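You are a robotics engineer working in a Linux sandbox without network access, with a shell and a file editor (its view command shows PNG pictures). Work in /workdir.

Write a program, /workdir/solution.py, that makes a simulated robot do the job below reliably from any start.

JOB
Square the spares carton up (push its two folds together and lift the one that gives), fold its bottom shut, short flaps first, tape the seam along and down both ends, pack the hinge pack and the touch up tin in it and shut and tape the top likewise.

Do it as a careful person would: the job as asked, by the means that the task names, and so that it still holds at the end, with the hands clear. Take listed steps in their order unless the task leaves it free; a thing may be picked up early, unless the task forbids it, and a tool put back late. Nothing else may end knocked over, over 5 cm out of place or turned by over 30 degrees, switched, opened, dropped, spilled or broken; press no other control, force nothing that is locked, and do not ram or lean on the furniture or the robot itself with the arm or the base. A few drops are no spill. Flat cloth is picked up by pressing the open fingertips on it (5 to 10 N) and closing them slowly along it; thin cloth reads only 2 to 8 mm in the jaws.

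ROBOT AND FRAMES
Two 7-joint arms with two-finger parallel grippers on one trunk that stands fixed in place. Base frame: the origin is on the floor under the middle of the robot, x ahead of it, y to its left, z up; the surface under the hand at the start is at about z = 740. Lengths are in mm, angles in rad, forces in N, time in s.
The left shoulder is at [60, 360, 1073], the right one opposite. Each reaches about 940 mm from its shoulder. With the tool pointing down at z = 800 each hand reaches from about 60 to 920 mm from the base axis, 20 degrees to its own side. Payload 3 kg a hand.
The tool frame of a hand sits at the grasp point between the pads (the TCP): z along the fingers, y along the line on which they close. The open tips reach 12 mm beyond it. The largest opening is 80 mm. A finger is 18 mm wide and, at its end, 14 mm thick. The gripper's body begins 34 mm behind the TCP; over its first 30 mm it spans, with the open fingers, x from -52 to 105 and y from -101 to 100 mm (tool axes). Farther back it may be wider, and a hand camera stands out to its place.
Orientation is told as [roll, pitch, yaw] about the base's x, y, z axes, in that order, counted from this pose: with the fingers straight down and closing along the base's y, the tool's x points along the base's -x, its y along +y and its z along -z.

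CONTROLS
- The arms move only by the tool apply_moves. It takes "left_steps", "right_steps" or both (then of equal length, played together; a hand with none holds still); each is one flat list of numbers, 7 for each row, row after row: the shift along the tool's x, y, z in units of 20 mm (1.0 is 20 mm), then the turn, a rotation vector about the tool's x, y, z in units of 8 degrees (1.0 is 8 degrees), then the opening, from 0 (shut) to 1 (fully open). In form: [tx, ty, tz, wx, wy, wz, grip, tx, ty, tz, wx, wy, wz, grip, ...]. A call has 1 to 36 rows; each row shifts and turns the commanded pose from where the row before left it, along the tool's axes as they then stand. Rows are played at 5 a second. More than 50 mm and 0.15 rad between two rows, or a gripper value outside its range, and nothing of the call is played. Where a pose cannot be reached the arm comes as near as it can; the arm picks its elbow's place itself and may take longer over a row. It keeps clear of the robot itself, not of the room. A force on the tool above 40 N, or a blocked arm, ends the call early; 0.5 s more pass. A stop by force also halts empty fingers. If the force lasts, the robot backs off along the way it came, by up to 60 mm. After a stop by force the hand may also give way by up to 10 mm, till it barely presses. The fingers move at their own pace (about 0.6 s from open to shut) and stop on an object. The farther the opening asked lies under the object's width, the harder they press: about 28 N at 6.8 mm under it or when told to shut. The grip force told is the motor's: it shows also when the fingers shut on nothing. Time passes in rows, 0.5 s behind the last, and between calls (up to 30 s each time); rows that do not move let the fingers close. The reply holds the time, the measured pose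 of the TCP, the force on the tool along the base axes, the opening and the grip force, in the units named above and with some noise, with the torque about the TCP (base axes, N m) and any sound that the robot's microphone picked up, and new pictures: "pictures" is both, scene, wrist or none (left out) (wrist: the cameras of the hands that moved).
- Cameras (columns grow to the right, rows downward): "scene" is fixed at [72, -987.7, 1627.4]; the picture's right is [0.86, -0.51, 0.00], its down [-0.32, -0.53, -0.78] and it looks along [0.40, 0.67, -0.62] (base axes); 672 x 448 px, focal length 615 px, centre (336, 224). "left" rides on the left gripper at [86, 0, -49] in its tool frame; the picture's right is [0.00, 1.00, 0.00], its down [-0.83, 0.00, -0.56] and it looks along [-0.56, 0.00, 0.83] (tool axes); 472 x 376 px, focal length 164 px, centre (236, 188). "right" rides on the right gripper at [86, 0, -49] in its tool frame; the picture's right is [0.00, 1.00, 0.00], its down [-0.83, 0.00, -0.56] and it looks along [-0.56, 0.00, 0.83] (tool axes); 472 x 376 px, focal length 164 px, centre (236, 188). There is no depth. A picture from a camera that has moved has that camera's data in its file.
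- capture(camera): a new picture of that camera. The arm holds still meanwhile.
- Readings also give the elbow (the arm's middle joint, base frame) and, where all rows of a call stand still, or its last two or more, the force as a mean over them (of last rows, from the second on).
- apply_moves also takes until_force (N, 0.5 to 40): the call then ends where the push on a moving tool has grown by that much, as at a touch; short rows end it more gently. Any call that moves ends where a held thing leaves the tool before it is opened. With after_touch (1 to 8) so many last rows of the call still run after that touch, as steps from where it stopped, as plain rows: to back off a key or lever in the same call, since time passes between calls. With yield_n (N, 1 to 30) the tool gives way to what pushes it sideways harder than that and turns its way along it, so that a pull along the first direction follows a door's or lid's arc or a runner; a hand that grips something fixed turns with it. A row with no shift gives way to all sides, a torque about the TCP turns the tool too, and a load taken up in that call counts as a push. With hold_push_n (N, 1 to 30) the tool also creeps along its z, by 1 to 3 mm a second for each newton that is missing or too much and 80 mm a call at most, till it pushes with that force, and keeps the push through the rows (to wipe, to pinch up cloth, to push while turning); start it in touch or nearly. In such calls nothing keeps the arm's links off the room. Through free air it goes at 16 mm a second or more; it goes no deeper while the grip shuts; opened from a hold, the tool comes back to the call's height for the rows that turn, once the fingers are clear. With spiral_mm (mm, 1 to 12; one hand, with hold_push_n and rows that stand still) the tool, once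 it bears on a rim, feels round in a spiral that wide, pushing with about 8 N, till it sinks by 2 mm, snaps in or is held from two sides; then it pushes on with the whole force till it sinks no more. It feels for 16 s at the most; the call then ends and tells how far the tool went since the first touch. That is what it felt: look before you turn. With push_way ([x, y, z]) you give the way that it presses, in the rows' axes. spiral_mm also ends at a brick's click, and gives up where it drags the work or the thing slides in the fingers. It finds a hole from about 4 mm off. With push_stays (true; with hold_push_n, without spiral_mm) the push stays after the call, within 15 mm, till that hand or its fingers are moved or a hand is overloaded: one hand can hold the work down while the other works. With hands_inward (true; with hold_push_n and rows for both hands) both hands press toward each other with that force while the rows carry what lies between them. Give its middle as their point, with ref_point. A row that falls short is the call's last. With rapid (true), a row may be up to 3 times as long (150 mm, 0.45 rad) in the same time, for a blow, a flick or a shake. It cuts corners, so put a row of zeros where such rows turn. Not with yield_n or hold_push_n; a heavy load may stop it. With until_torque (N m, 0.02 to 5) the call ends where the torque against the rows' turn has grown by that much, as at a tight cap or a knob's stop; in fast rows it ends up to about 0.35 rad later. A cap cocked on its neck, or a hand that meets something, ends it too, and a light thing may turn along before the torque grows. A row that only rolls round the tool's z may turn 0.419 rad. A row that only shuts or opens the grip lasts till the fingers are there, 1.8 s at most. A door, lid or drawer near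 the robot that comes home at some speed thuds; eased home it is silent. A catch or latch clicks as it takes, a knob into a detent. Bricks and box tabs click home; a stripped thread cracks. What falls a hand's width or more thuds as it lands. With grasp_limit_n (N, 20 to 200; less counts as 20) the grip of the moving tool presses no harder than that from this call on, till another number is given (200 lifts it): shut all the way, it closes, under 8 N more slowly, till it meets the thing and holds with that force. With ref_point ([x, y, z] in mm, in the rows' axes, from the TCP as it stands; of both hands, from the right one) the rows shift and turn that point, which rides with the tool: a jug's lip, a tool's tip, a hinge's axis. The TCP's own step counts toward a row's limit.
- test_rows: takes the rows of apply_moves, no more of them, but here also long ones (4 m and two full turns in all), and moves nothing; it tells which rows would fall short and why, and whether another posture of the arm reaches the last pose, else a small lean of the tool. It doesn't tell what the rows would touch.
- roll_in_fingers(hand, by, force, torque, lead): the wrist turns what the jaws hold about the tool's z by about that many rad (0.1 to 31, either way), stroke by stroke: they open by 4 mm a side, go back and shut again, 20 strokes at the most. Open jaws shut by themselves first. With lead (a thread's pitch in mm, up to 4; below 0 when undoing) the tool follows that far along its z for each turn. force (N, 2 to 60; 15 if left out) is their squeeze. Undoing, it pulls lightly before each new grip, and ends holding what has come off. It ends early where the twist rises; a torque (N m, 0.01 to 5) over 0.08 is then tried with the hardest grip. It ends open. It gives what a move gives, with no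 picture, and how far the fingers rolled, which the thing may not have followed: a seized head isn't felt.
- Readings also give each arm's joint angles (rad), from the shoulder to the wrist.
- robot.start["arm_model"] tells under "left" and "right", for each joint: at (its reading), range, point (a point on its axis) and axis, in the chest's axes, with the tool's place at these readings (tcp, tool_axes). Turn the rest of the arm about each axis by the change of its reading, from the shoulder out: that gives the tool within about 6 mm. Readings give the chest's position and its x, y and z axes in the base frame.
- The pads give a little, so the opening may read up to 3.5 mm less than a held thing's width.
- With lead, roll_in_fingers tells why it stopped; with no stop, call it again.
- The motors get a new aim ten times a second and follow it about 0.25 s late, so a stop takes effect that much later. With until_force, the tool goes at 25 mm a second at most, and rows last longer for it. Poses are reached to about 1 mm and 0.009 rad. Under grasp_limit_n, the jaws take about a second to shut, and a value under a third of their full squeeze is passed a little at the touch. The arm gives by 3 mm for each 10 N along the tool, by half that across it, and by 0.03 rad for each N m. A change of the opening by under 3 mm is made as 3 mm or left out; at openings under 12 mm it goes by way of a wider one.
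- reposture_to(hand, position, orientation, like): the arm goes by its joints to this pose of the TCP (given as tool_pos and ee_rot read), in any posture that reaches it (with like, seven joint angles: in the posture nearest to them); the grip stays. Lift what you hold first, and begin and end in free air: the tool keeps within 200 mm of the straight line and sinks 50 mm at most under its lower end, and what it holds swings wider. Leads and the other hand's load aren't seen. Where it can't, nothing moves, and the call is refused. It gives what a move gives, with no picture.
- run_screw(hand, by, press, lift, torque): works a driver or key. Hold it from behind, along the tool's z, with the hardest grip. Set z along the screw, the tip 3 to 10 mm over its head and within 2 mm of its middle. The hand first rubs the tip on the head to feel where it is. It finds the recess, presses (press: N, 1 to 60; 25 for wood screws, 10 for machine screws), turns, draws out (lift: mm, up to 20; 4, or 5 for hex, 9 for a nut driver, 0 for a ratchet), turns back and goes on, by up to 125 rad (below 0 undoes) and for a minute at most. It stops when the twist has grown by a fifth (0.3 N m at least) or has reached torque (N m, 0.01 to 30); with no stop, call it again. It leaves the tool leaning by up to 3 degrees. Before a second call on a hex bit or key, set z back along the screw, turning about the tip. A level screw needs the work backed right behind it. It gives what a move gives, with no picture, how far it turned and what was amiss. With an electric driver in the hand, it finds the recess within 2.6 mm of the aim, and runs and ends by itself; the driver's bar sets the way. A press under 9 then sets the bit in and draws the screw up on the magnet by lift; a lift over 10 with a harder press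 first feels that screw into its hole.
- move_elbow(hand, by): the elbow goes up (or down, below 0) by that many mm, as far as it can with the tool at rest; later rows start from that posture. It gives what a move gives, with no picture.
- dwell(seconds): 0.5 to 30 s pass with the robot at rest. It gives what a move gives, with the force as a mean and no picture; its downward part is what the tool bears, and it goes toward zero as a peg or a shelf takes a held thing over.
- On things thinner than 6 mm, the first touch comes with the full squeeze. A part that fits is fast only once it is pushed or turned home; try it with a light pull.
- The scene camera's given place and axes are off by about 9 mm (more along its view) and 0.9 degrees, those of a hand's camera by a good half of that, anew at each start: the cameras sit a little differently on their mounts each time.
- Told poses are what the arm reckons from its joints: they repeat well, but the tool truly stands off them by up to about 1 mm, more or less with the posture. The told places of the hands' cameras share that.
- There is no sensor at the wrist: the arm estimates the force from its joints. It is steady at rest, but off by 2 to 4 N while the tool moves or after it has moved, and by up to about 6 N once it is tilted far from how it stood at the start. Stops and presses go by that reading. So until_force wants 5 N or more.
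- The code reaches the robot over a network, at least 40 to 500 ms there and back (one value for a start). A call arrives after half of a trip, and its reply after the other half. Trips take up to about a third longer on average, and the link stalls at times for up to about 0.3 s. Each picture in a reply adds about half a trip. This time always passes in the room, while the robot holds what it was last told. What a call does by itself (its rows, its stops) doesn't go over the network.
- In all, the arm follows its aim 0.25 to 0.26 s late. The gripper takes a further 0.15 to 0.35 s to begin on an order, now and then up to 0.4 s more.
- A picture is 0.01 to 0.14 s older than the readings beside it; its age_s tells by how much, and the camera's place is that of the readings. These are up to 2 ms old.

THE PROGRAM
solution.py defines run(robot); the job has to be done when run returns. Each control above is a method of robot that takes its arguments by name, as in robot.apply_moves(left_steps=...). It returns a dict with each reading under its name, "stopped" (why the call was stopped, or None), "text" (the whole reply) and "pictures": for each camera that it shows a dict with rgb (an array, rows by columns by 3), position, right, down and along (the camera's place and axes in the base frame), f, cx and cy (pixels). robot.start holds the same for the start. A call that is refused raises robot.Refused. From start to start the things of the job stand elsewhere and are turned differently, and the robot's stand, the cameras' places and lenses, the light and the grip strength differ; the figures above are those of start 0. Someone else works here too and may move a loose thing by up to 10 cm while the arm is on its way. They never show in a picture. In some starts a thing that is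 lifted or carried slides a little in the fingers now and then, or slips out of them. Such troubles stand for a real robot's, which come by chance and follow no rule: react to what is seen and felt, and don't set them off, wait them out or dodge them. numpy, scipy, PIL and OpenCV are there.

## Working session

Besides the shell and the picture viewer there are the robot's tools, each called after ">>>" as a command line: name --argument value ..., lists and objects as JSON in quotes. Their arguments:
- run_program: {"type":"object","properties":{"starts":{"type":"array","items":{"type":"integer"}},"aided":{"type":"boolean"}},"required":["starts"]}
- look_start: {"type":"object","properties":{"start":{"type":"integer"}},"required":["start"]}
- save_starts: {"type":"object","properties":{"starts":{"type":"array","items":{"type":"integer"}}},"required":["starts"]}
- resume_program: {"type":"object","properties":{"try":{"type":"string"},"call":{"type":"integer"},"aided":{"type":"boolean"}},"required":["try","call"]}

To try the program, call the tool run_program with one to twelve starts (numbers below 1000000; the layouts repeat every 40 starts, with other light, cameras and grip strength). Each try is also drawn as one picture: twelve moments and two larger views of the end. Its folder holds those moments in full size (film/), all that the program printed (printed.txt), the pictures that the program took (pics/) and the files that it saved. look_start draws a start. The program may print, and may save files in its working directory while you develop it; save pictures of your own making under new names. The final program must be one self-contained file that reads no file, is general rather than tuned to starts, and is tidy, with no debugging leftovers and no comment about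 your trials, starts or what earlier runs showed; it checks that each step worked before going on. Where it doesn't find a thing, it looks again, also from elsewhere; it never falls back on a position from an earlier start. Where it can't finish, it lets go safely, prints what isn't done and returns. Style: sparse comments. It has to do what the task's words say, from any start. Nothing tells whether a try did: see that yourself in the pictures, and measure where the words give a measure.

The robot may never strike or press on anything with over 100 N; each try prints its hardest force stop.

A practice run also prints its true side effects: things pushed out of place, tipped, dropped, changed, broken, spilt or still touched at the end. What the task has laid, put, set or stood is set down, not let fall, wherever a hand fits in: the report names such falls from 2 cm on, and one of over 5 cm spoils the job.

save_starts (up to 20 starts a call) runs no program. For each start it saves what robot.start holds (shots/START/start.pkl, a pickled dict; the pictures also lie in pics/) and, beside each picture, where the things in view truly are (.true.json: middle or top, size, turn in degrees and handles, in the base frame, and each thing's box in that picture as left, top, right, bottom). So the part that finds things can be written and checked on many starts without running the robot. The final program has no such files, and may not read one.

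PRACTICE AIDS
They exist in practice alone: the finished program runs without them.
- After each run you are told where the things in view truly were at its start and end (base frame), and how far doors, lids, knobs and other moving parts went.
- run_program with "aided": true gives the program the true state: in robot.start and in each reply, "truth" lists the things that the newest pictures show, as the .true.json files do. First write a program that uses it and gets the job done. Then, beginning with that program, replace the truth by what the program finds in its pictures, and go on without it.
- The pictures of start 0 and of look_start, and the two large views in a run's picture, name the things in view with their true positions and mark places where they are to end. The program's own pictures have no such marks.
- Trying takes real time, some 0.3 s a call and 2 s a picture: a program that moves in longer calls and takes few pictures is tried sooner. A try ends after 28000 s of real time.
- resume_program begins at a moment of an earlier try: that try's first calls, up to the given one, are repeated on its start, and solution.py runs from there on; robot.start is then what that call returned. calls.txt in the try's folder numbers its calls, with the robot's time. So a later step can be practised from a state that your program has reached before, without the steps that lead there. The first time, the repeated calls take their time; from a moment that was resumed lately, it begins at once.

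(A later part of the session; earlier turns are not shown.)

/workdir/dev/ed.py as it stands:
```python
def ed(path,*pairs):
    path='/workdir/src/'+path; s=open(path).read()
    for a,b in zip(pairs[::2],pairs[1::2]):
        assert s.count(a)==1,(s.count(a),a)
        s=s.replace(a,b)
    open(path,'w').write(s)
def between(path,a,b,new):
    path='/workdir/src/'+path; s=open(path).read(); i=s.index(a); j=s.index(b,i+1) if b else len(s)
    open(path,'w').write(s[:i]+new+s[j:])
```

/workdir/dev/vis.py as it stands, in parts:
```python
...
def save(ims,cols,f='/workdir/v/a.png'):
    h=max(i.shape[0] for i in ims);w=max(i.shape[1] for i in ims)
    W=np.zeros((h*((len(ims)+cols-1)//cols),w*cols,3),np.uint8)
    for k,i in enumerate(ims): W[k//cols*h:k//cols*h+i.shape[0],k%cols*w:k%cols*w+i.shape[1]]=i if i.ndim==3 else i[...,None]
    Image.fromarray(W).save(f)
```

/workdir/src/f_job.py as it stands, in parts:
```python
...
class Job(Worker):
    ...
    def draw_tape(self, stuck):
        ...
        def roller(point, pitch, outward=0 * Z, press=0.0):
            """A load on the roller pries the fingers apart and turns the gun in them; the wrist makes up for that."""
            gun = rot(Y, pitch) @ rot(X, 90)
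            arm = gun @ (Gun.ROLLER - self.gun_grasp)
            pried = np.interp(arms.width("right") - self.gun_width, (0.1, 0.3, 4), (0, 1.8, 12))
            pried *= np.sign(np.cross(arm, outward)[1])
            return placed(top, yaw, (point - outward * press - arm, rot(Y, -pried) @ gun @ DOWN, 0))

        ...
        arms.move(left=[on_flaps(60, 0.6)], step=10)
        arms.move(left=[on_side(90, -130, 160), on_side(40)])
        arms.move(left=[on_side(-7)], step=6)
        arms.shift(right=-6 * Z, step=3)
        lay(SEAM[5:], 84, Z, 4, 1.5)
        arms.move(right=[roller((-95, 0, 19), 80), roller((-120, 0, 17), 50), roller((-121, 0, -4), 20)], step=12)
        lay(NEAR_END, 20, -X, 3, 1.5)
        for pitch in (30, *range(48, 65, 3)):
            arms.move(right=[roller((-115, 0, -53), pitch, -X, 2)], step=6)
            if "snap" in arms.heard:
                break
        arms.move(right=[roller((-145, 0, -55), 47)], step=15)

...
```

```bash
cd /workdir; cat dev/pieces.py; cat dev/build.sh
```

```text
import glob,re,sys
for a in sys.argv[1:]:
  for d in sorted(glob.glob('/workdir/runs/'+a+'*')):
    s=''
    for l in open(d+'/out.txt'):
        if ' lay:' in l: s+='r' if 'rip' in l else '.'
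        elif l.startswith('#') and 'heard' in l and ('rip' in l.split('heard')[1].split('|')[0] or 'snap' in l): s+='R'*('rip' in l.split('heard')[1].split('|')[0])+'S'*('snap' in l)
        elif 'feel_length' in l and s[-1]!='|': s+='|'
        if ' put_gun_back' in l and s and s[-1]!=' ': s+=' '
    if '.' in s or 'R' in s: print(d.split('/')[-1],s)
# usage: build.sh [final | run# to replay from]
cd /workdir
cat src/*.py > solution.py
[ "$1" = final ] && exit
src=$( [ -n "$1" ] && ls -d /workdir/runs/$1* )
cat dev/trace.py >> solution.py; echo "_SRC='$src/log.pkl'" >> solution.py; cat dev/rec.py >> solution.py; echo $src
python3 -c "import ast;ast.parse(open('solution.py').read())"
```

```bash
cd /workdir && python3 dev/pieces.py 061 059; ls runs/061_start33 runs/061_start33/film; grep -n "snap" runs/061_start33/out.txt | cut -c1-260
```

```text
061_start24 rrr|R|.rrrrrrrrrrrrrrS RS rrr|R.rrrrrrrrrrrr.rrRSS 
061_start25 rrr|R.rrrrrrrrrrrrrrS rrr|R.rrrrrrrrrrrrrrRSS 
061_start26 rrr|R.rrrrrrrrrrrrrrS rrr|R.rrrrrrrrrrrrrrRSRS 
061_start27 rrr|R.rrrrrrrrrrrrrrS rrr|R.rrrrrrrrrrrrrrRSS 
061_start28 rrr|R.rrrrrrrrrrrrrrS rrr|R.rrrrrrrrrrrrrrRSS 
061_start29 rrr|R.rrrrrrrrrrrrrrS rrr|R.rrrrrrrrrrrrrrRSS 
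061_start30 rrr|R.r.rrrrrrrrrrrrrS rrr|R|.rrrrrrrrrrr.r.r.rRSS 
061_start31 rrr|R.rrrrrrrrrrrrrrS rrr|R.rrrrrrrrrrrrrrRSS 
061_start32 rrr|R|.rrrrrrrrrrrr.r..rS rrr|R.rrrrrrrrrrrrrrRSS 
061_start33 rrr|R.rrrrrrrrrrrrrrS rrr|R.rrrrrrrrrrrrrrRSS 
061_start34 rrr|R|.rrrrrrrrrrrrrrS r......r|R.rrrrrrrrrrrrrrRSS 
061_start37 r.rr|R|.rrrrrrrrrrrrrrS rrr|R.rrrrrrrrrrrrrrRSS 
059_start1 rrr|R.rrrrrrrrrrrrrrS rrr|.rrrrrrrrrrrrrrrRSS 
059_start11 rrr|R.rrrrrrrrrrrr.r.rS rrr|R.rrrrrrrrrrrrrrRSS 
059_start12 rr.r|R.rrrrrrrrrrrrrrS rrr|R.rrrrrrrrrrrrrrRSS 
059_start13 rrr|R|.rrrrrrrrrrrrrrS rrr|R|.rrrrrrrrrrrrrrRSS 
059_start14 r.rr|R|.rrrrrrrrrrrrrrS rrr|R|.rrrrrrrrrrr.r.r.rS 
059_start19 rrr|R|.rrrrrrrrrrr.r.r.rS 
059_start3 rrr|R.rrrrrrrrrrrrrrS rrr|R.rrrrrrrrrrrrrrRSS 
059_start5 rrr|R.rrrrrrrrrrrrrrS rrr|R.rrrrrrrrrrrrrrRSS 
059_start6 rrr|R.rrrrrrrrrrrrr.rS rrr|R.rrrrrrrrrrrrrrRSS 
059_start7 rrr|R.rrrrrrrrrrrrrrS rrr|R.rrrrrrrrrrrrrrRSS 
059_start8 r.rr|R|.rrrrrrrrrrrrrrS r.rr|R|.rrrrrrrrrrrrrrRSS 
059_start9 rrr|R.rrrrrrrrrrrrrrS rrr|R.rrrrrrrrrrrrrrRSS 
runs/061_start33:
calls.txt
film
film.png
log.pkl
out.txt
pics
printed.txt
see.pkl
solution.py

runs/061_start33/film:
00_0s.png
01_26s.png
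02_63s.png
03_87s.png
04_115s.png
05_173s.png
06_218s.png
07_306s.png
08_381s.png
09_472s.png
10_652s.png
11_699s.png
150:#129 draw_tape:1159 t314 L[574 27 924] F[1 2 20] R[389 -29 1007] F[-5 -4 -2] w22.1 bbf=90 fbf=90 lbf=90 lw=90 rbf=90 in[60 -0 0] p-1 d-0 heard: snap
317:#274 draw_tape:1159 t669 L[576 30 854] F[0 3 18] R[346 -20 901] F[-4 -3 -4] w22.1 bbf=90 btf=90 fbf=90 ftf=90 lbf=90 ltf=90 lw=90 rbf=90 rtf=90 in[58 -1 -1] p-1 d0 heard: snap, rip
319:#276 tape:1090 t672 L[576 30 854] F[0 3 18] R[355 -20 1049] F[-2 -3 -2] w22.1 bbf=90 btf=90 fbf=90 ftf=90 lbf=90 ltf=90 lw=90 rbf=90 rtf=90 in[58 -1 -1] p-1 d-0 heard: snap
```

```bash
cd /workdir && sed -n 118,153p runs/061_start33/out.txt | cut -c1-230 | sed 's/ bbf.*in\[/ in[/'; echo; sed -n 286,321p runs/061_start33/out.txt | cut -c1-260| sed 's/ bbf.*in\[/ in[/'; cat runs/061_start33/printed.txt | tail -5
```

```text
#97 draw_tape:1143 t260 L[520 -29 924] F[2 2 20] w50.1 R[786 -30 1034] F[-0 -1 -1] w22.1 in[60 -1 -0] p-0 d-0 
#98 lay:1114 t261 L[519 -29 924] F[1 3 20] w50.1 R[766 -32 1033] F[4 -1 -4] w22.1 in[61 0 -1] p1 d-0 heard: rip
#99 lay:1114 t263 L[519 -29 924] F[0 2 19] w50.1 R[765 -32 1049] F[3 -2 -4] w22.1 in[61 1 -0] p1 d-0 heard: rip
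#100 lay:1114 t264 L[519 -29 924] F[0 2 20] w50.1 R[765 -32 1068] F[2 -2 -3] w22.1 in[61 0 -0] p0 d-0 heard: rip
#101 draw_tape:1146 t266 L[520 -29 924] F[2 2 19] w50.1 R[773 -31 1068] F[0 -1 -4] w22.1 in[61 0 -1] p0 d0 
#102 draw_tape:1147 t268 L[520 -29 924] F[1 2 20] w50.1 R[704 -32 1114] F[-2 -2 -1] w22.1 in[60 -1 -0] p-1 d-0 
#103 feel_length:1128 t270 L[520 -29 924] F[1 2 20] w50.1 R[705 -30 1108] F[-0 -2 -2] w22.1 in[61 -0 -1] p0 d-0 
#104 feel_length:1128 t271 L[520 -29 924] F[1 2 19] w50.1 R[705 -30 1104] F[-0 -2 -3] w22.1 in[60 -0 -1] p0 d-0 
#105 feel_length:1128 t272 L[520 -29 924] F[1 2 20] w50.1 R[705 -31 1100] F[0 -3 -3] w22.1 in[60 -0 0] p0 d-1 
#106 feel_length:1128 t273 L[520 -29 924] F[1 2 19] w50.1 R[705 -31 1097] F[0 -2 3] w22.1 in[60 -0 -0] p0 d-1 heard: rip
#107 lay:1114 t274 L[520 -29 924] F[2 2 20] w50.1 R[705 -31 1097] F[0 -2 4] w22.1 in[60 -0 -1] p0 d-0 
#108 lay:1114 t275 L[520 -29 924] F[2 2 19] w50.1 R[691 -30 1097] F[1 -2 5] w22.1 in[60 -0 -0] p0 d-0 heard: rip
#109 lay:1114 t276 L[519 -29 924] F[2 2 19] w50.1 R[674 -31 1097] F[-0 -1 6] w22.1 in[60 -1 -0] p-0 d-0 heard: rip
#110 lay:1114 t278 L[519 -29 924] F[1 2 20] w50.1 R[658 -30 1097] F[2 -1 6] w22.1 in[60 0 0] p0 d-0 heard: rip
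#111 lay:1114 t280 L[519 -29 924] F[2 2 19] w50.1 R[641 -30 1097] F[0 -2 6] w22.1 in[60 -1 0] p-0 d-0 heard: rip
#112 draw_tape:1150 t281 L[519 -29 924] F[1 2 19] w50.1 R[641 -31 1101] F[-1 -1 -4] w22.1 in[60 -1 -0] p-1 d-0 
#113 draw_tape:1151 t283 L[519 -28 983] F[1 -0 2] in[61 -0 -0] p-0 d-0 
#114 draw_tape:1152 t287 L[572 26 964] F[1 3 2] in[61 -0 -1] p-0 d0 
#115 draw_tape:1153 t289 L[573 27 923] F[-0 2 21] in[61 -1 0] p-0 d-0 
#116 draw_tape:1154 t290 L[573 27 923] F[0 2 20] R[641 -30 1097] F[1 -2 3] w22.1 in[60 0 -0] p-0 d-0 
#117 lay:1114 t292 L[573 27 923] F[0 2 20] R[618 -30 1098] F[-0 -2 4] w22.1 in[61 -0 -0] p-0 d-0 heard: rip
#118 lay:1114 t293 L[573 27 923] F[0 2 20] R[602 -30 1098] F[1 -1 4] w22.1 in[61 -1 -0] p-0 d-0 heard: rip
#119 lay:1114 t295 L[573 27 923] F[0 2 20] R[585 -30 1098] F[2 -2 4] w22.1 in[61 -0 -0] p-0 d-0 heard: rip
#120 lay:1114 t296 L[573 27 923] F[0 2 20] R[568 -30 1098] F[2 -1 9] w22.1 in[61 -0 -0] p-0 d-0 heard: rip
#121 lay:1114 t298 L[573 27 923] F[0 2 20] R[552 -30 1098] F[1 -3 8] w22.1 in[60 -1 -0] p-0 d-0 heard: rip
#122 lay:1114 t299 L[573 27 923] F[-0 2 20] R[535 -31 1098] F[2 -2 7] w22.1 in[61 -1 -0] p-0 d-0 heard: rip
#123 lay:1114 t301 L[573 27 923] F[0 2 20] R[521 -30 1098] F[0 -2 7] w22.1 in[61 -0 -0] p0 d-0 heard: rip
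#124 draw_tape:1156 t306 L[574 27 923] F[-1 3 21] R[321 -30 995] F[0 -2 -4] w22.1 in[60 -0 1] p0 d-1 
#125 lay:1114 t307 L[574 27 924] F[2 1 20] R[328 -29 994] F[-8 -2 -2] w22.1 in[60 -1 -0] p-1 d-0 heard: rip
#126 lay:1114 t309 L[574 27 924] F[2 1 20] R[328 -28 974] F[-6 -2 -2] w22.1 in[60 -1 -0] p-1 d-0 heard: rip
#127 lay:1114 t310 L[574 27 924] F[2 2 20] R[328 -28 957] F[-7 -2 -2] w22.1 in[60 -1 -0] p-1 d-0 heard: rip
#128 draw_tape:1159 t312 L[574 27 924] F[2 2 20] R[347 -30 970] F[-6 -2 -3] w22.1 in[61 -1 -0] p-1 d-0 
#129 draw_tape:1159 t314 L[574 27 924] F[1 2 20] R[389 -29 1007] F[-5 -4 -2] w22.1 in[60 -0 0] p-1 d-0 heard: snap
#130 draw_tape:1162 t316 L[574 27 924] F[2 3 21] R[356 -30 1003] F[-0 -2 -2] w22.1 in[59 -1 -0] p-1 d-0 
#131 tape:1090 t318 L[574 27 924] F[3 2 19] R[355 -30 1117] F[-1 -2 -3] w22.1 in[60 -2 -0] p-1 d-0 
#132 tape:1091 t320 L[572 26 986] F[2 1 3] in[60 -1 -0] p-1 d-0 

#243 draw_tape:1143 t617 L[522 -24 855] F[2 1 19] w49.7 R[787 -25 964] F[-0 -3 -2] w22.1 in[17 -3 81] t0 
#244 lay:1114 t618 L[522 -24 855] F[1 2 20] w49.7 R[766 -25 964] F[4 -2 -4] w22.3 in[17 -3 81] t0 heard: rip
#245 lay:1114 t620 L[522 -24 855] F[1 2 19] w49.7 R[767 -25 979] F[6 -1 -4] w22.3 in[17 -3 81] t0 heard: rip
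#246 lay:1114 t621 L[522 -24 855] F[1 2 19] w49.7 R[767 -25 998] F[4 -2 -3] w22.3 in[17 -3 81] t0 heard: rip
#247 draw_tape:1146 t623 L[522 -24 855] F[1 1 19] w49.5 R[774 -25 998] F[-1 -2 -2] w22.1 in[17 -3 81] t0 
#248 draw_tape:1147 t626 L[522 -24 855] F[2 1 19] w49.5 R[706 -24 1044] F[-0 -3 -3] w22.1 in[17 -3 81] t0 
#249 feel_length:1128 t627 L[522 -24 855] F[1 2 19] w49.5 R[706 -24 1039] F[0 -2 -2] w22.1 in[17 -3 81] t0 
#250 feel_length:1128 t628 L[522 -24 855] F[1 1 19] w49.5 R[706 -24 1035] F[-0 -2 -3] w22.1 in[17 -3 81] t0 
#251 feel_length:1128 t629 L[522 -24 855] F[1 2 19] w49.5 R[706 -24 1030] F[-2 -4 -2] w22.1 in[17 -3 81] t0 
#252 feel_length:1128 t630 L[522 -24 855] F[1 1 19] w49.5 R[706 -24 1030] F[-2 -4 5] w22.1 in[17 -3 81] t0 heard: rip
#253 lay:1114 t631 L[522 -24 855] F[1 1 19] w49.5 R[706 -24 1030] F[-2 -4 5] w22.1 in[17 -3 81] t0 
#254 lay:1114 t632 L[522 -24 855] F[2 2 18] w49.5 R[693 -24 1030] F[-0 -2 6] w22.1 in[17 -3 81] t0 heard: rip
#255 lay:1114 t634 L[522 -24 855] F[1 1 19] w49.5 R[676 -24 1030] F[-1 -1 8] w22.1 in[17 -3 81] t0 heard: rip
#256 lay:1114 t635 L[522 -24 855] F[1 1 19] w49.5 R[659 -23 1030] F[1 -2 6] w22.1 in[17 -3 81] t0 heard: rip
#257 lay:1114 t637 L[522 -24 855] F[2 1 19] w49.5 R[643 -24 1030] F[0 -3 6] w22.1 in[17 -3 81] t0 heard: rip
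#258 draw_tape:1150 t638 L[522 -24 855] F[1 2 19] w49.5 R[642 -24 1032] F[-1 -3 -2] w22.1 in[17 -3 81] t0 
#259 draw_tape:1151 t640 L[522 -23 914] F[1 -1 1] in[59 -1 -0] p-1 d-1 
#260 draw_tape:1152 t644 L[575 30 894] F[1 2 2] in[59 -0 -1] p0 d-0 
#261 draw_tape:1153 t647 L[575 30 854] F[-1 4 18] in[58 -0 -1] p-0 d-0 
#262 draw_tape:1154 t648 L[575 30 854] F[-1 4 18] R[642 -23 1030] F[0 -1 4] w22.1 in[58 -0 -1] p-0 d-0 
#263 lay:1114 t650 L[575 30 854] F[-0 4 18] R[619 -23 1030] F[1 -2 7] w22.1 in[59 -0 0] p0 d-1 heard: rip
#264 lay:1114 t651 L[575 30 854] F[-1 4 18] R[603 -22 1030] F[0 -2 7] w22.1 in[59 -1 -1] p-0 d-1 heard: rip
#265 lay:1114 t652 L[575 30 854] F[-1 4 18] R[587 -22 1030] F[0 -2 6] w22.1 in[59 -1 -0] p-0 d-1 heard: rip
#266 lay:1114 t654 L[575 30 854] F[-1 4 18] R[569 -22 1030] F[-0 -3 6] w22.1 in[59 0 -0] p0 d-1 heard: rip
#267 lay:1114 t655 L[575 30 854] F[-0 4 18] R[553 -22 1030] F[1 -3 8] w22.1 in[59 -1 -0] p-0 d-1 heard: rip
#268 lay:1114 t657 L[575 30 854] F[-1 4 18] R[537 -22 1030] F[1 -3 8] w22.1 in[59 -1 -1] p-0 d-0 heard: rip
#269 lay:1114 t658 L[575 30 854] F[-1 4 18] R[522 -22 1030] F[1 -1 11] w22.1 in[59 -0 -1] p0 d-0 heard: rip
#270 draw_tape:1156 t663 L[576 30 854] F[-1 4 18] R[322 -21 926] F[-0 -2 -4] w22.1 in[58 -0 0] p-0 d-1 
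#271 lay:1114 t664 L[576 30 854] F[-1 4 18] R[327 -21 925] F[-7 -2 -1] w22.1 in[58 -0 -0] p-0 d-0 heard: rip
#272 lay:1114 t666 L[576 30 854] F[0 3 18] R[328 -21 905] F[-7 -3 -2] w22.1 in[58 -1 -1] p-1 d-0 heard: rip
#273 lay:1114 t667 L[576 30 854] F[-0 3 18] R[328 -20 888] F[-8 -3 -2] w22.1 in[59 -1 0] p-1 d-1 heard: rip
#274 draw_tape:1159 t669 L[576 30 854] F[0 3 18] R[346 -20 901] F[-4 -3 -4] w22.1 in[58 -1 -1] p-1 d0 heard: snap, rip
#275 draw_tape:1162 t670 L[576 30 854] F[0 3 17] R[356 -21 934] F[-1 -2 -2] w22.1 in[59 -1 -1] p-1 d-0 
#276 tape:1090 t672 L[576 30 854] F[0 3 18] R[355 -20 1049] F[-2 -3 -2] w22.1 in[58 -1 -1] p-1 d-0 heard: snap
#277 tape:1091 t674 L[575 31 918] F[1 0 0] in[59 -1 -1] p-1 d-0 
#278 tape:1092 t677 R[460 -321 1049] F[-0 -1 -2] w22.1 in[59 -1 -0] p-1 d-1 
```

View /workdir/runs/061_start33/film.png

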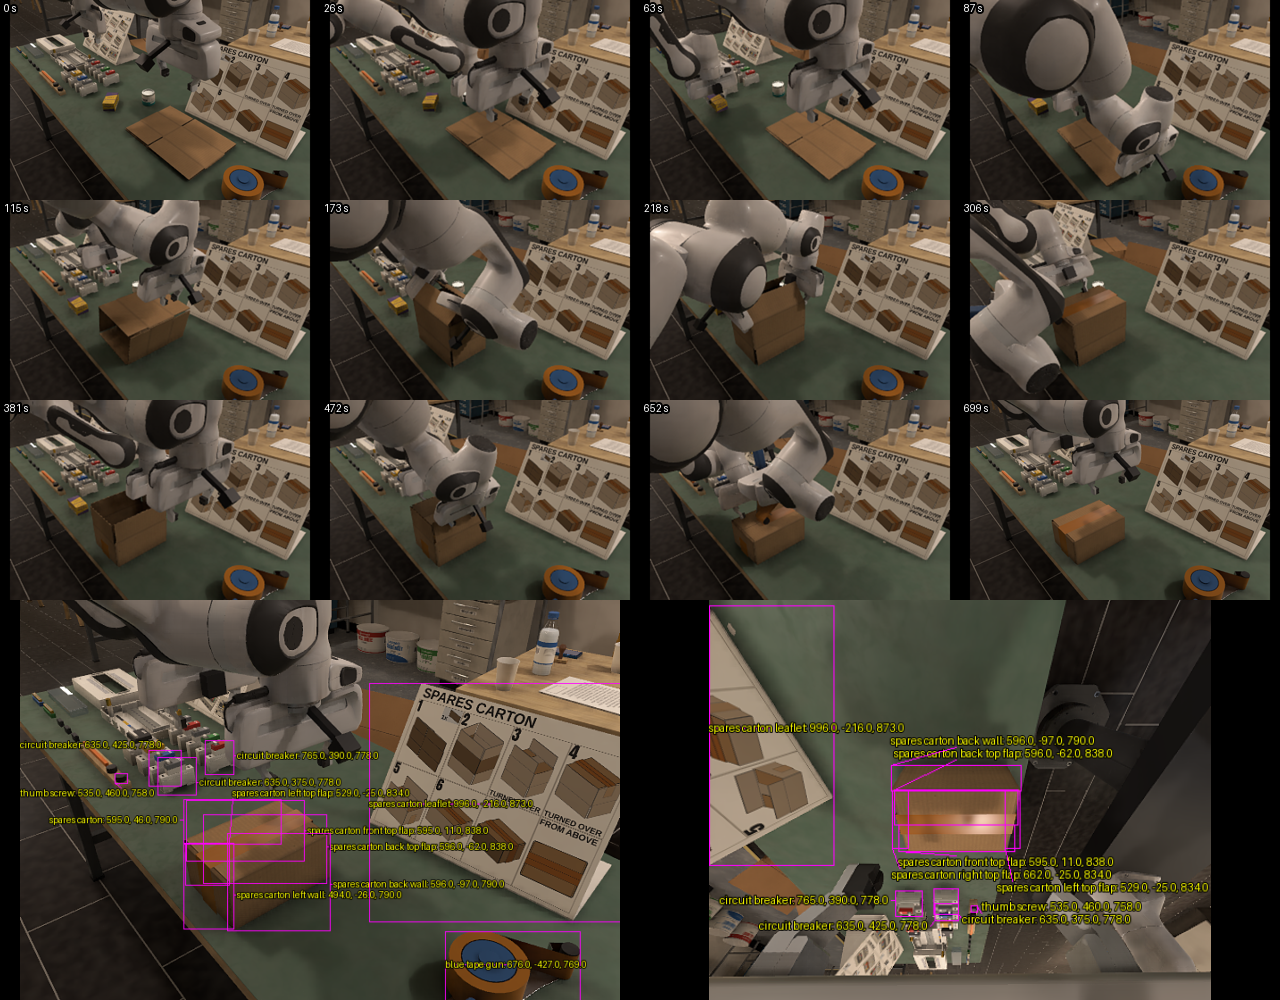

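```bash
cd /workdir && python3 -c "
from PIL import Image
import glob
ims=[]
for s in (25,26,27,33,34,37):
    f=sorted(glob.glob(f'runs/061_start{s}/film/*'))[-1]
    im=Image.open(f); print(im.size)
    ims.append(im.crop((200,190,400,390)).resize((600,600),Image.LANCZOS))
o=Image.new('RGB',(1800,1200))
for i,im in enumerate(ims): o.paste(im,(600*(i%3),600*(i//3)))
o=o.resize((1500,1000)); o.save('v/a.png')
"
```

```text
(640, 400)
(640, 400)
(640, 400)
(640, 400)
(640, 400)
(640, 400)
```

View /workdir/v/a.png

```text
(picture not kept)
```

```bash
cd /workdir && cat dev/rec.py && cat dev/trace.py && sed -n 268,280p runs/061_start33/calls.txt | cut -c1-160; grep -c "Could not" runs/061_start*/printed.txt
```

```text
class _Rec:
    """Development only: logs replies, and replays them up to the moment of a resume."""
    def __init__(s,robot,src):
        import pickle,zlib
        s._r=robot; s.Refused=robot.Refused; s._q=[]; s.start=robot.start; s._f=open('log.pkl','wb')
        if robot.start['clock']>0 and src!='/log.pkl':
            L=[]
            with open(src,'rb') as f:
                while True:
                    try: L.append(pickle.load(f))
                    except EOFError: break
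            k=min((abs(e[1].get('clock',-9)-robot.start['clock']),i) for i,e in enumerate(L) if isinstance(e[1],dict))
            print('REPLAY',k,len(L))
            s.start=L[0][1]; s._q=L[1:k[1]+1]
        pickle.dump(('start',s.start,{}),s._f)
    def __getattr__(s,name):
        import pickle
        def f(**kw):
            if s._q:
                n,r,kw0=s._q.pop(0)
                assert n==name,(n,name)
                kw=kw0
                if not s._q: print('REPLAY DONE')
            else:
                try: r=getattr(s._r,name)(**kw)
                except s.Refused as e: r=str(e)
            pickle.dump((name,r,kw),s._f); s._f.flush()
            if isinstance(r,str): raise s.Refused(r)
            return r
        return f
_run=run
def run(robot):
    import sys,traceback
    out=sys.stdout; sys.stdout=open('out.txt','w',buffering=1)
    try: _run(_Rec(robot,_SRC))
    except Exception: traceback.print_exc(file=sys.stdout); print('CRASH',file=out)
    finally: sys.stdout=out

# ---- development only: tracing
import sys as _sys, pickle as _pk
np.set_printoptions(precision=1,suppress=True,linewidth=250)
_S=dict(n=0,T={},arms=None)
def _f(v): return '['+' '.join(f'{x:.0f}' for x in v)+']'
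def _who():
    f=_sys._getframe(2); o=[]
    while f:
        if f.f_code.co_name not in("look_from","views","<listcomp>","move",'_move','shift','grip','opposed','_locate','f','apply_moves','<lambda>'): return f'{f.f_code.co_name}:{f.f_lineno}'
        f=f.f_back
def _T(r): return {t['name'].replace('spares carton ','').replace('spares carton','front wall'):t for t in r.get('truth',[])}
class _Tr:
    def __init__(s,r): s._r=r; s.start=r.start; s.Refused=r.Refused
    def __getattr__(s,name):
        def f(**kw):
            assert _S['n']<700,'too many calls'
            r=getattr(s._r,name)(**kw); _S['n']+=1; T=_S['T']=_T(r)
            o=f"#{_S['n']} {_who()} t{r.get('clock',0):.0f}"
            for h in HANDS:
                if h+'_tool_pos' in r and (h+'_steps' in kw or name!='apply_moves' or np.linalg.norm(r[h+'_wrist_force'])>7):
                    o+=f" {h[0].upper()}{_f(r[h+'_tool_pos'])} F{_f(r[h+'_wrist_force'])}"+(f" w{r[h+'_gripper_width']}" if r[h+'_grasp_force']>3 else '')
            o+=' '+' '.join(''.join(w[0] for w in k.split())+f"={t['now']:.0f}" for k,t in sorted(T.items()) if 'now' in t and abs(t['now'])>=1 and k.split()[-1] in('flap','wall') and k not in('back wall','right wall'))
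            for h,nm in(('right','blue tape gun'),('left','hinge pack'),('left','touch up tin')):
                g=T.get(nm)
                if g and r.get(h+'_grasp_force',0)>3 and r[h+'_gripper_width']>15:
                    p=vec(*r[h+'_tool_pos']); G=Rotation.from_euler('xyz',r[h+'_ee_rot']).as_matrix(); c=vec(*g['centre']); q=vec(*g.get('handles',[c])[0])
                    if np.linalg.norm(q-p)<90:
                        o+=' in'+_f(G.T@(p-q)); c=G.T@(c-q)
                        o+=' p%.0f d%.0f'%(np.degrees(np.arctan2(c[1],c[0]))-10.6,-np.degrees(np.arctan2(c[2],c[0]))) if h=='right' else f" t{g.get('tilt')}"
            odd=[l for l in r['text'].split('\n') if not l.startswith(('clock','left_','right_','chest','stops so far','left joints allow','right joints allow'))]
            print(o,' | '.join(odd).replace('the force on the tool changed by as much as was asked; the commanded pose now lies on the row\'s line, as far along as the tool got','touch')[:200])
            return r
        return f
def _true(thing):
    T=_S['T']
    if thing.name=='spares carton':
        for a,b in(('front wall','back wall'),('left wall','right wall')):
            if a in T and b in T:
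                p,q=vec(*T[a]['centre']),vec(*T[b]['centre']); y=T.get('front wall',{}).get('yaw',np.nan)
                return np.r_[(p+q)[:2]/2,y]
        return
    t=T.get({'tape gun':'blue tape gun'}.get(thing.name,thing.name))
    if t: return np.r_[(t['handles'][0] if 'handles' in t else t['centre'])[:2],t['yaw']]
_locate0=locate
def _locate(thing,views,guesses=(),**others):
    before=dict(vars(thing)); q=_locate0(thing,views,guesses,**others); t=_true(thing); p=vec(thing.x,thing.y,thing.yaw)
    print(f"   SEE {thing.name} q{q:.2f} {p}",{k:round(getattr(thing,k)) for k in others},'' if t is None else f'err {wrap(p-t,vec(9999,9999,min(90,thing.period)))}')
    with open('see.pkl','ab') as f: _pk.dump(dict(n=_S['n'],before=before,after=dict(vars(thing)),q=q,guesses=guesses,others=others,cams=[dict(vars(v.camera)) for v in views],who=_who()),f)
    return q
locate=_locate
_run0=run
def run(robot): _run0(_Tr(robot))
268 656.9 s apply_moves
269 658.1 s apply_moves
270 663.3 s apply_moves
271 664.4 s apply_moves
272 665.9 s apply_moves
273 667.4 s apply_moves
274 668.9 s apply_moves
275 670.1 s apply_moves
276 672.4 s apply_moves
277 674.5 s apply_moves
278 676.8 s apply_moves
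279 681.0 s apply_moves
280 685.6 s apply_moves
runs/061_start24/printed.txt:0
runs/061_start25/printed.txt:0
runs/061_start26/printed.txt:0
runs/061_start27/printed.txt:0
runs/061_start28/printed.txt:0
runs/061_start29/printed.txt:0
runs/061_start30/printed.txt:0
runs/061_start31/printed.txt:0
runs/061_start32/printed.txt:0
runs/061_start33/printed.txt:0
runs/061_start34/printed.txt:0
runs/061_start37/printed.txt:0
```

```bash
cd /workdir && python3 - <<'E'
exec(open('dev/ed.py').read())
ed('f_job.py','roller((-115, 0, -53), pitch, -X, 2)','roller((-115, 0, -44), pitch, -X, 2)','roller((-145, 0, -55), 47)','roller((-145, 0, -44), 47)')
E
sh dev/build.sh 061_start33 && N=2 python3 dev/mock.py | cut -c1-200 | head -4; sh dev/build.sh 061_start33
```

```text
/workdir/runs/061_start33
049_start15 279 {'views': 711, 'pick': 711, 'set_aside': 706, 'turn_seam_ahead': 712} The carton is packed, and shut and taped at both ends.
317 Stopped, as stopped in row 2 (left hand): the force on the tool passed
387 The carton is packed, and shut and taped at both ends.
/workdir/runs/061_start33
```

>>> resume_program --try "061_start33" --call 273 --aided true

```text
start 33: the program ran to its end; ended at 709 s after 13 calls; force stops 0; side effects: none; picture: runs/062_start33/film.png
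truly, at the start (base frame, mm): spares carton middle [736.0, -55.0, 742.0], turned -89.0 degrees; hinge pack middle [662.0, 218.0, 760.0], turned 137.0 degrees; spares carton inside top [694.0, -56.0, 813.0], turned -89.0 degrees; touch up tin middle [796.0, 127.0, 769.0], turned 160.0 degrees; circuit breaker middle [635.0, 375.0, 778.0], turned -90.0 degrees; circuit breaker middle [635.0, 425.0, 778.0], turned -90.0 degrees; circuit breaker middle [765.0, 390.0, 778.0], turned -90.0 degrees; circuit breaker middle [765.0, 440.0, 778.0], turned -90.0 degrees; fault current switch middle [635.0, 490.0, 778.0], turned -90.0 degrees; spares carton back bottom flap middle [656.0, -197.0, 751.0], turned to 0.0 degrees (shut 90.0, open 0.0); thumb screw middle [535.0, 460.0, 758.0], turned -90.0 degrees; spares carton right bottom flap middle [660.0, -227.0, 744.0], turned to -0.0 degrees (shut 90.0, open 0.0); circuit breaker middle [765.0, 490.0, 778.0], turned -90.0 degrees; spares carton back wall middle [740.0, -195.0, 751.0], turned to 178.0 degrees (shut 90.0, open 0.0); blue tape gun middle [674.0, -425.0, 769.0], turned 0.0 degrees; spares carton right wall middle [740.0, -225.0, 744.0], turned to 2.0 degrees (shut 90.0, open 0.0)
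truly, at the end (base frame, mm): spares carton middle [595.0, 46.0, 790.0], turned 0.0 degrees; spares carton back top flap middle [596.0, -62.0, 838.0], turned to 90.3 degrees (shut 90.0, open 0.0); spares carton front top flap middle [595.0, 11.0, 838.0], turned to 90.3 degrees (shut 90.0, open 0.0); spares carton left top flap middle [529.0, -26.0, 834.0], turned to 89.9 degrees (shut 90.0, open 0.0); spares carton right top flap middle [662.0, -25.0, 834.0], turned to 89.9 degrees (shut 90.0, open 0.0); spares carton back wall middle [596.0, -97.0, 790.0], turned to 90.2 degrees (shut 90.0, open 0.0); spares carton left wall middle [494.0, -26.0, 790.0], turned to 89.8 degrees (shut 90.0, open 0.0); circuit breaker middle [635.0, 375.0, 778.0], turned -90.0 degrees; blue tape gun middle [675.0, -427.0, 769.0], turned -1.0 degrees; circuit breaker middle [635.0, 425.0, 778.0], turned -90.0 degrees; circuit breaker middle [765.0, 390.0, 778.0], turned -90.0 degrees; spares carton leaflet middle [996.0, -216.0, 873.0], turned -82.0 degrees; thumb screw middle [535.0, 460.0, 758.0], turned -90.0 degrees
truly, parts that move: spares carton back bottom flap turns from 90 (shut) to 0 (open) degrees: 0 at the start, 0 to 90.3 on the way, 90 at the end; spares carton right bottom flap turns from 90 (shut) to 0 (open) degrees: -0 at the start, -0 to 94 on the way, 89.7 at the end; spares carton back wall turns from 90 (shut) to 0 (open) degrees: 178 at the start, 75.4 to 178 on the way, 90.2 at the end; spares carton right wall turns from 90 (shut) to 0 (open) degrees: 2 at the start, 2 to 104.6 on the way, 89.8 at the end; spares carton front bottom flap turns from 90 (shut) to 0 (open) degrees: 0 at the start, 0 to 90.3 on the way, 90 at the end; spares carton left bottom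 flap turns from 90 (shut) to 0 (open) degrees: 0 at the start, 0 to 93.7 on the way, 89.7 at the end; spares carton left wall turns from 90 (shut) to 0 (open) degrees: 2 at the start, 2 to 104.6 on the way, 89.8 at the end; spares carton back top flap turns from 90 (shut) to 0 (open) degrees: 0 at the start, -67.6 to 90.3 on the way, 90.3 at the end
```

```bash
cd /workdir; sed -n '/REPLAY DONE/,$p' runs/062_start33/out.txt | cut -c1-260| sed 's/ bbf.*in\[/ in[/' | head -9
```

```text
REPLAY DONE
#273 lay:1115 t667 L[576 30 854] F[-0 3 18] R[328 -20 888] F[-8 -3 -2] w22.1 in[59 -1 0] p-1 d-1 heard: rip
#274 draw_tape:1160 t679 L[576 31 854] F[1 3 18] R[347 -21 911] F[-6 -2 -2] w22.1 in[58 -1 -1] p-1 d-0 heard: snap, rip, snap, rip, snap, rip
#275 draw_tape:1163 t680 L[576 31 854] F[-1 4 19] R[356 -22 945] F[0 -2 -4] w22.1 in[59 -1 -1] p-1 d-0 
#276 tape:1091 t683 L[576 31 854] F[1 2 18] R[356 -21 1060] F[-0 -2 -2] w22.1 in[59 -1 -0] p-1 d-1 heard: snap
#277 tape:1092 t685 L[575 31 918] F[1 1 1] in[59 -2 -0] p-1 d-1 
#278 tape:1093 t687 R[460 -322 1060] F[-0 -2 -2] w22.1 in[59 -1 -1] p-1 d-0 
#279 put_gun_back:871 t692 R[684 -426 888] F[-2 -1 -1] w22.1 in[58 -1 -1] p-1 d-1 
#280 put_gun_back:872 t696 R[640 -443 769] F[-1 0 -1] w22.1 in[58 1 -1] p0 d1 
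```

```bash
cd /workdir && python3 - <<'E'
exec(open('dev/ed.py').read())
ed('f_job.py','roller((-115, 0, -44), pitch, -X, 2)','roller((-115, 0, -37), pitch, -X, 2)','roller((-145, 0, -44), 47)','roller((-145, 0, -37), 47)')
E
sh dev/build.sh 061_start33
```

```text
/workdir/runs/061_start33
```

>>> resume_program --try "061_start33" --call 273 --aided true

```text
start 33: the program ran to its end; ended at 711 s after 14 calls; force stops 0; side effects: none; picture: runs/063_start33/film.png
truly, at the start (base frame, mm): spares carton middle [736.0, -55.0, 742.0], turned -89.0 degrees; hinge pack middle [662.0, 218.0, 760.0], turned 137.0 degrees; spares carton inside top [694.0, -56.0, 813.0], turned -89.0 degrees; touch up tin middle [796.0, 127.0, 769.0], turned 160.0 degrees; circuit breaker middle [635.0, 375.0, 778.0], turned -90.0 degrees; circuit breaker middle [635.0, 425.0, 778.0], turned -90.0 degrees; circuit breaker middle [765.0, 390.0, 778.0], turned -90.0 degrees; circuit breaker middle [765.0, 440.0, 778.0], turned -90.0 degrees; fault current switch middle [635.0, 490.0, 778.0], turned -90.0 degrees; spares carton back bottom flap middle [656.0, -197.0, 751.0], turned to 0.0 degrees (shut 90.0, open 0.0); thumb screw middle [535.0, 460.0, 758.0], turned -90.0 degrees; spares carton right bottom flap middle [660.0, -227.0, 744.0], turned to -0.0 degrees (shut 90.0, open 0.0); circuit breaker middle [765.0, 490.0, 778.0], turned -90.0 degrees; spares carton back wall middle [740.0, -195.0, 751.0], turned to 178.0 degrees (shut 90.0, open 0.0); blue tape gun middle [674.0, -425.0, 769.0], turned 0.0 degrees; spares carton right wall middle [740.0, -225.0, 744.0], turned to 2.0 degrees (shut 90.0, open 0.0)
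truly, at the end (base frame, mm): spares carton middle [595.0, 46.0, 790.0], turned 0.0 degrees; spares carton back top flap middle [596.0, -62.0, 838.0], turned to 90.2 degrees (shut 90.0, open 0.0); spares carton front top flap middle [595.0, 11.0, 838.0], turned to 90.3 degrees (shut 90.0, open 0.0); spares carton left top flap middle [529.0, -25.0, 834.0], turned to 89.9 degrees (shut 90.0, open 0.0); spares carton right top flap middle [662.0, -25.0, 834.0], turned to 89.9 degrees (shut 90.0, open 0.0); spares carton back wall middle [596.0, -97.0, 790.0], turned to 90.2 degrees (shut 90.0, open 0.0); spares carton left wall middle [494.0, -26.0, 790.0], turned to 89.8 degrees (shut 90.0, open 0.0); circuit breaker middle [635.0, 375.0, 778.0], turned -90.0 degrees; blue tape gun middle [676.0, -426.0, 769.0], turned -1.0 degrees; circuit breaker middle [635.0, 425.0, 778.0], turned -90.0 degrees; circuit breaker middle [765.0, 390.0, 778.0], turned -90.0 degrees; spares carton leaflet middle [996.0, -216.0, 873.0], turned -82.0 degrees; thumb screw middle [535.0, 460.0, 758.0], turned -90.0 degrees
truly, parts that move: spares carton back bottom flap turns from 90 (shut) to 0 (open) degrees: 0 at the start, 0 to 0 on the way, 0 at the end; spares carton right bottom flap turns from 90 (shut) to 0 (open) degrees: -0 at the start, -0 to -0 on the way, -0 at the end; spares carton back wall turns from 90 (shut) to 0 (open) degrees: 178 at the start, 90.2 to 178 on the way, 90.2 at the end; spares carton right wall turns from 90 (shut) to 0 (open) degrees: 2 at the start, 2 to 2 on the way, 2 at the end; spares carton front top flap turns from 90 (shut) to 0 (open) degrees: 90.3 at the start, 90.3 to 90.3 on the way, 90.3 at the end; spares carton back top flap turns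 from 90 (shut) to 0 (open) degrees: 90.3 at the start, 90.2 to 90.3 on the way, 90.2 at the end; spares carton front bottom flap turns from 90 (shut) to 0 (open) degrees: 90 at the start, 90 to 90 on the way, 90 at the end; spares carton left wall turns from 90 (shut) to 0 (open) degrees: 89.8 at the start, 89.8 to 89.8 on the way, 89.8 at the end
```

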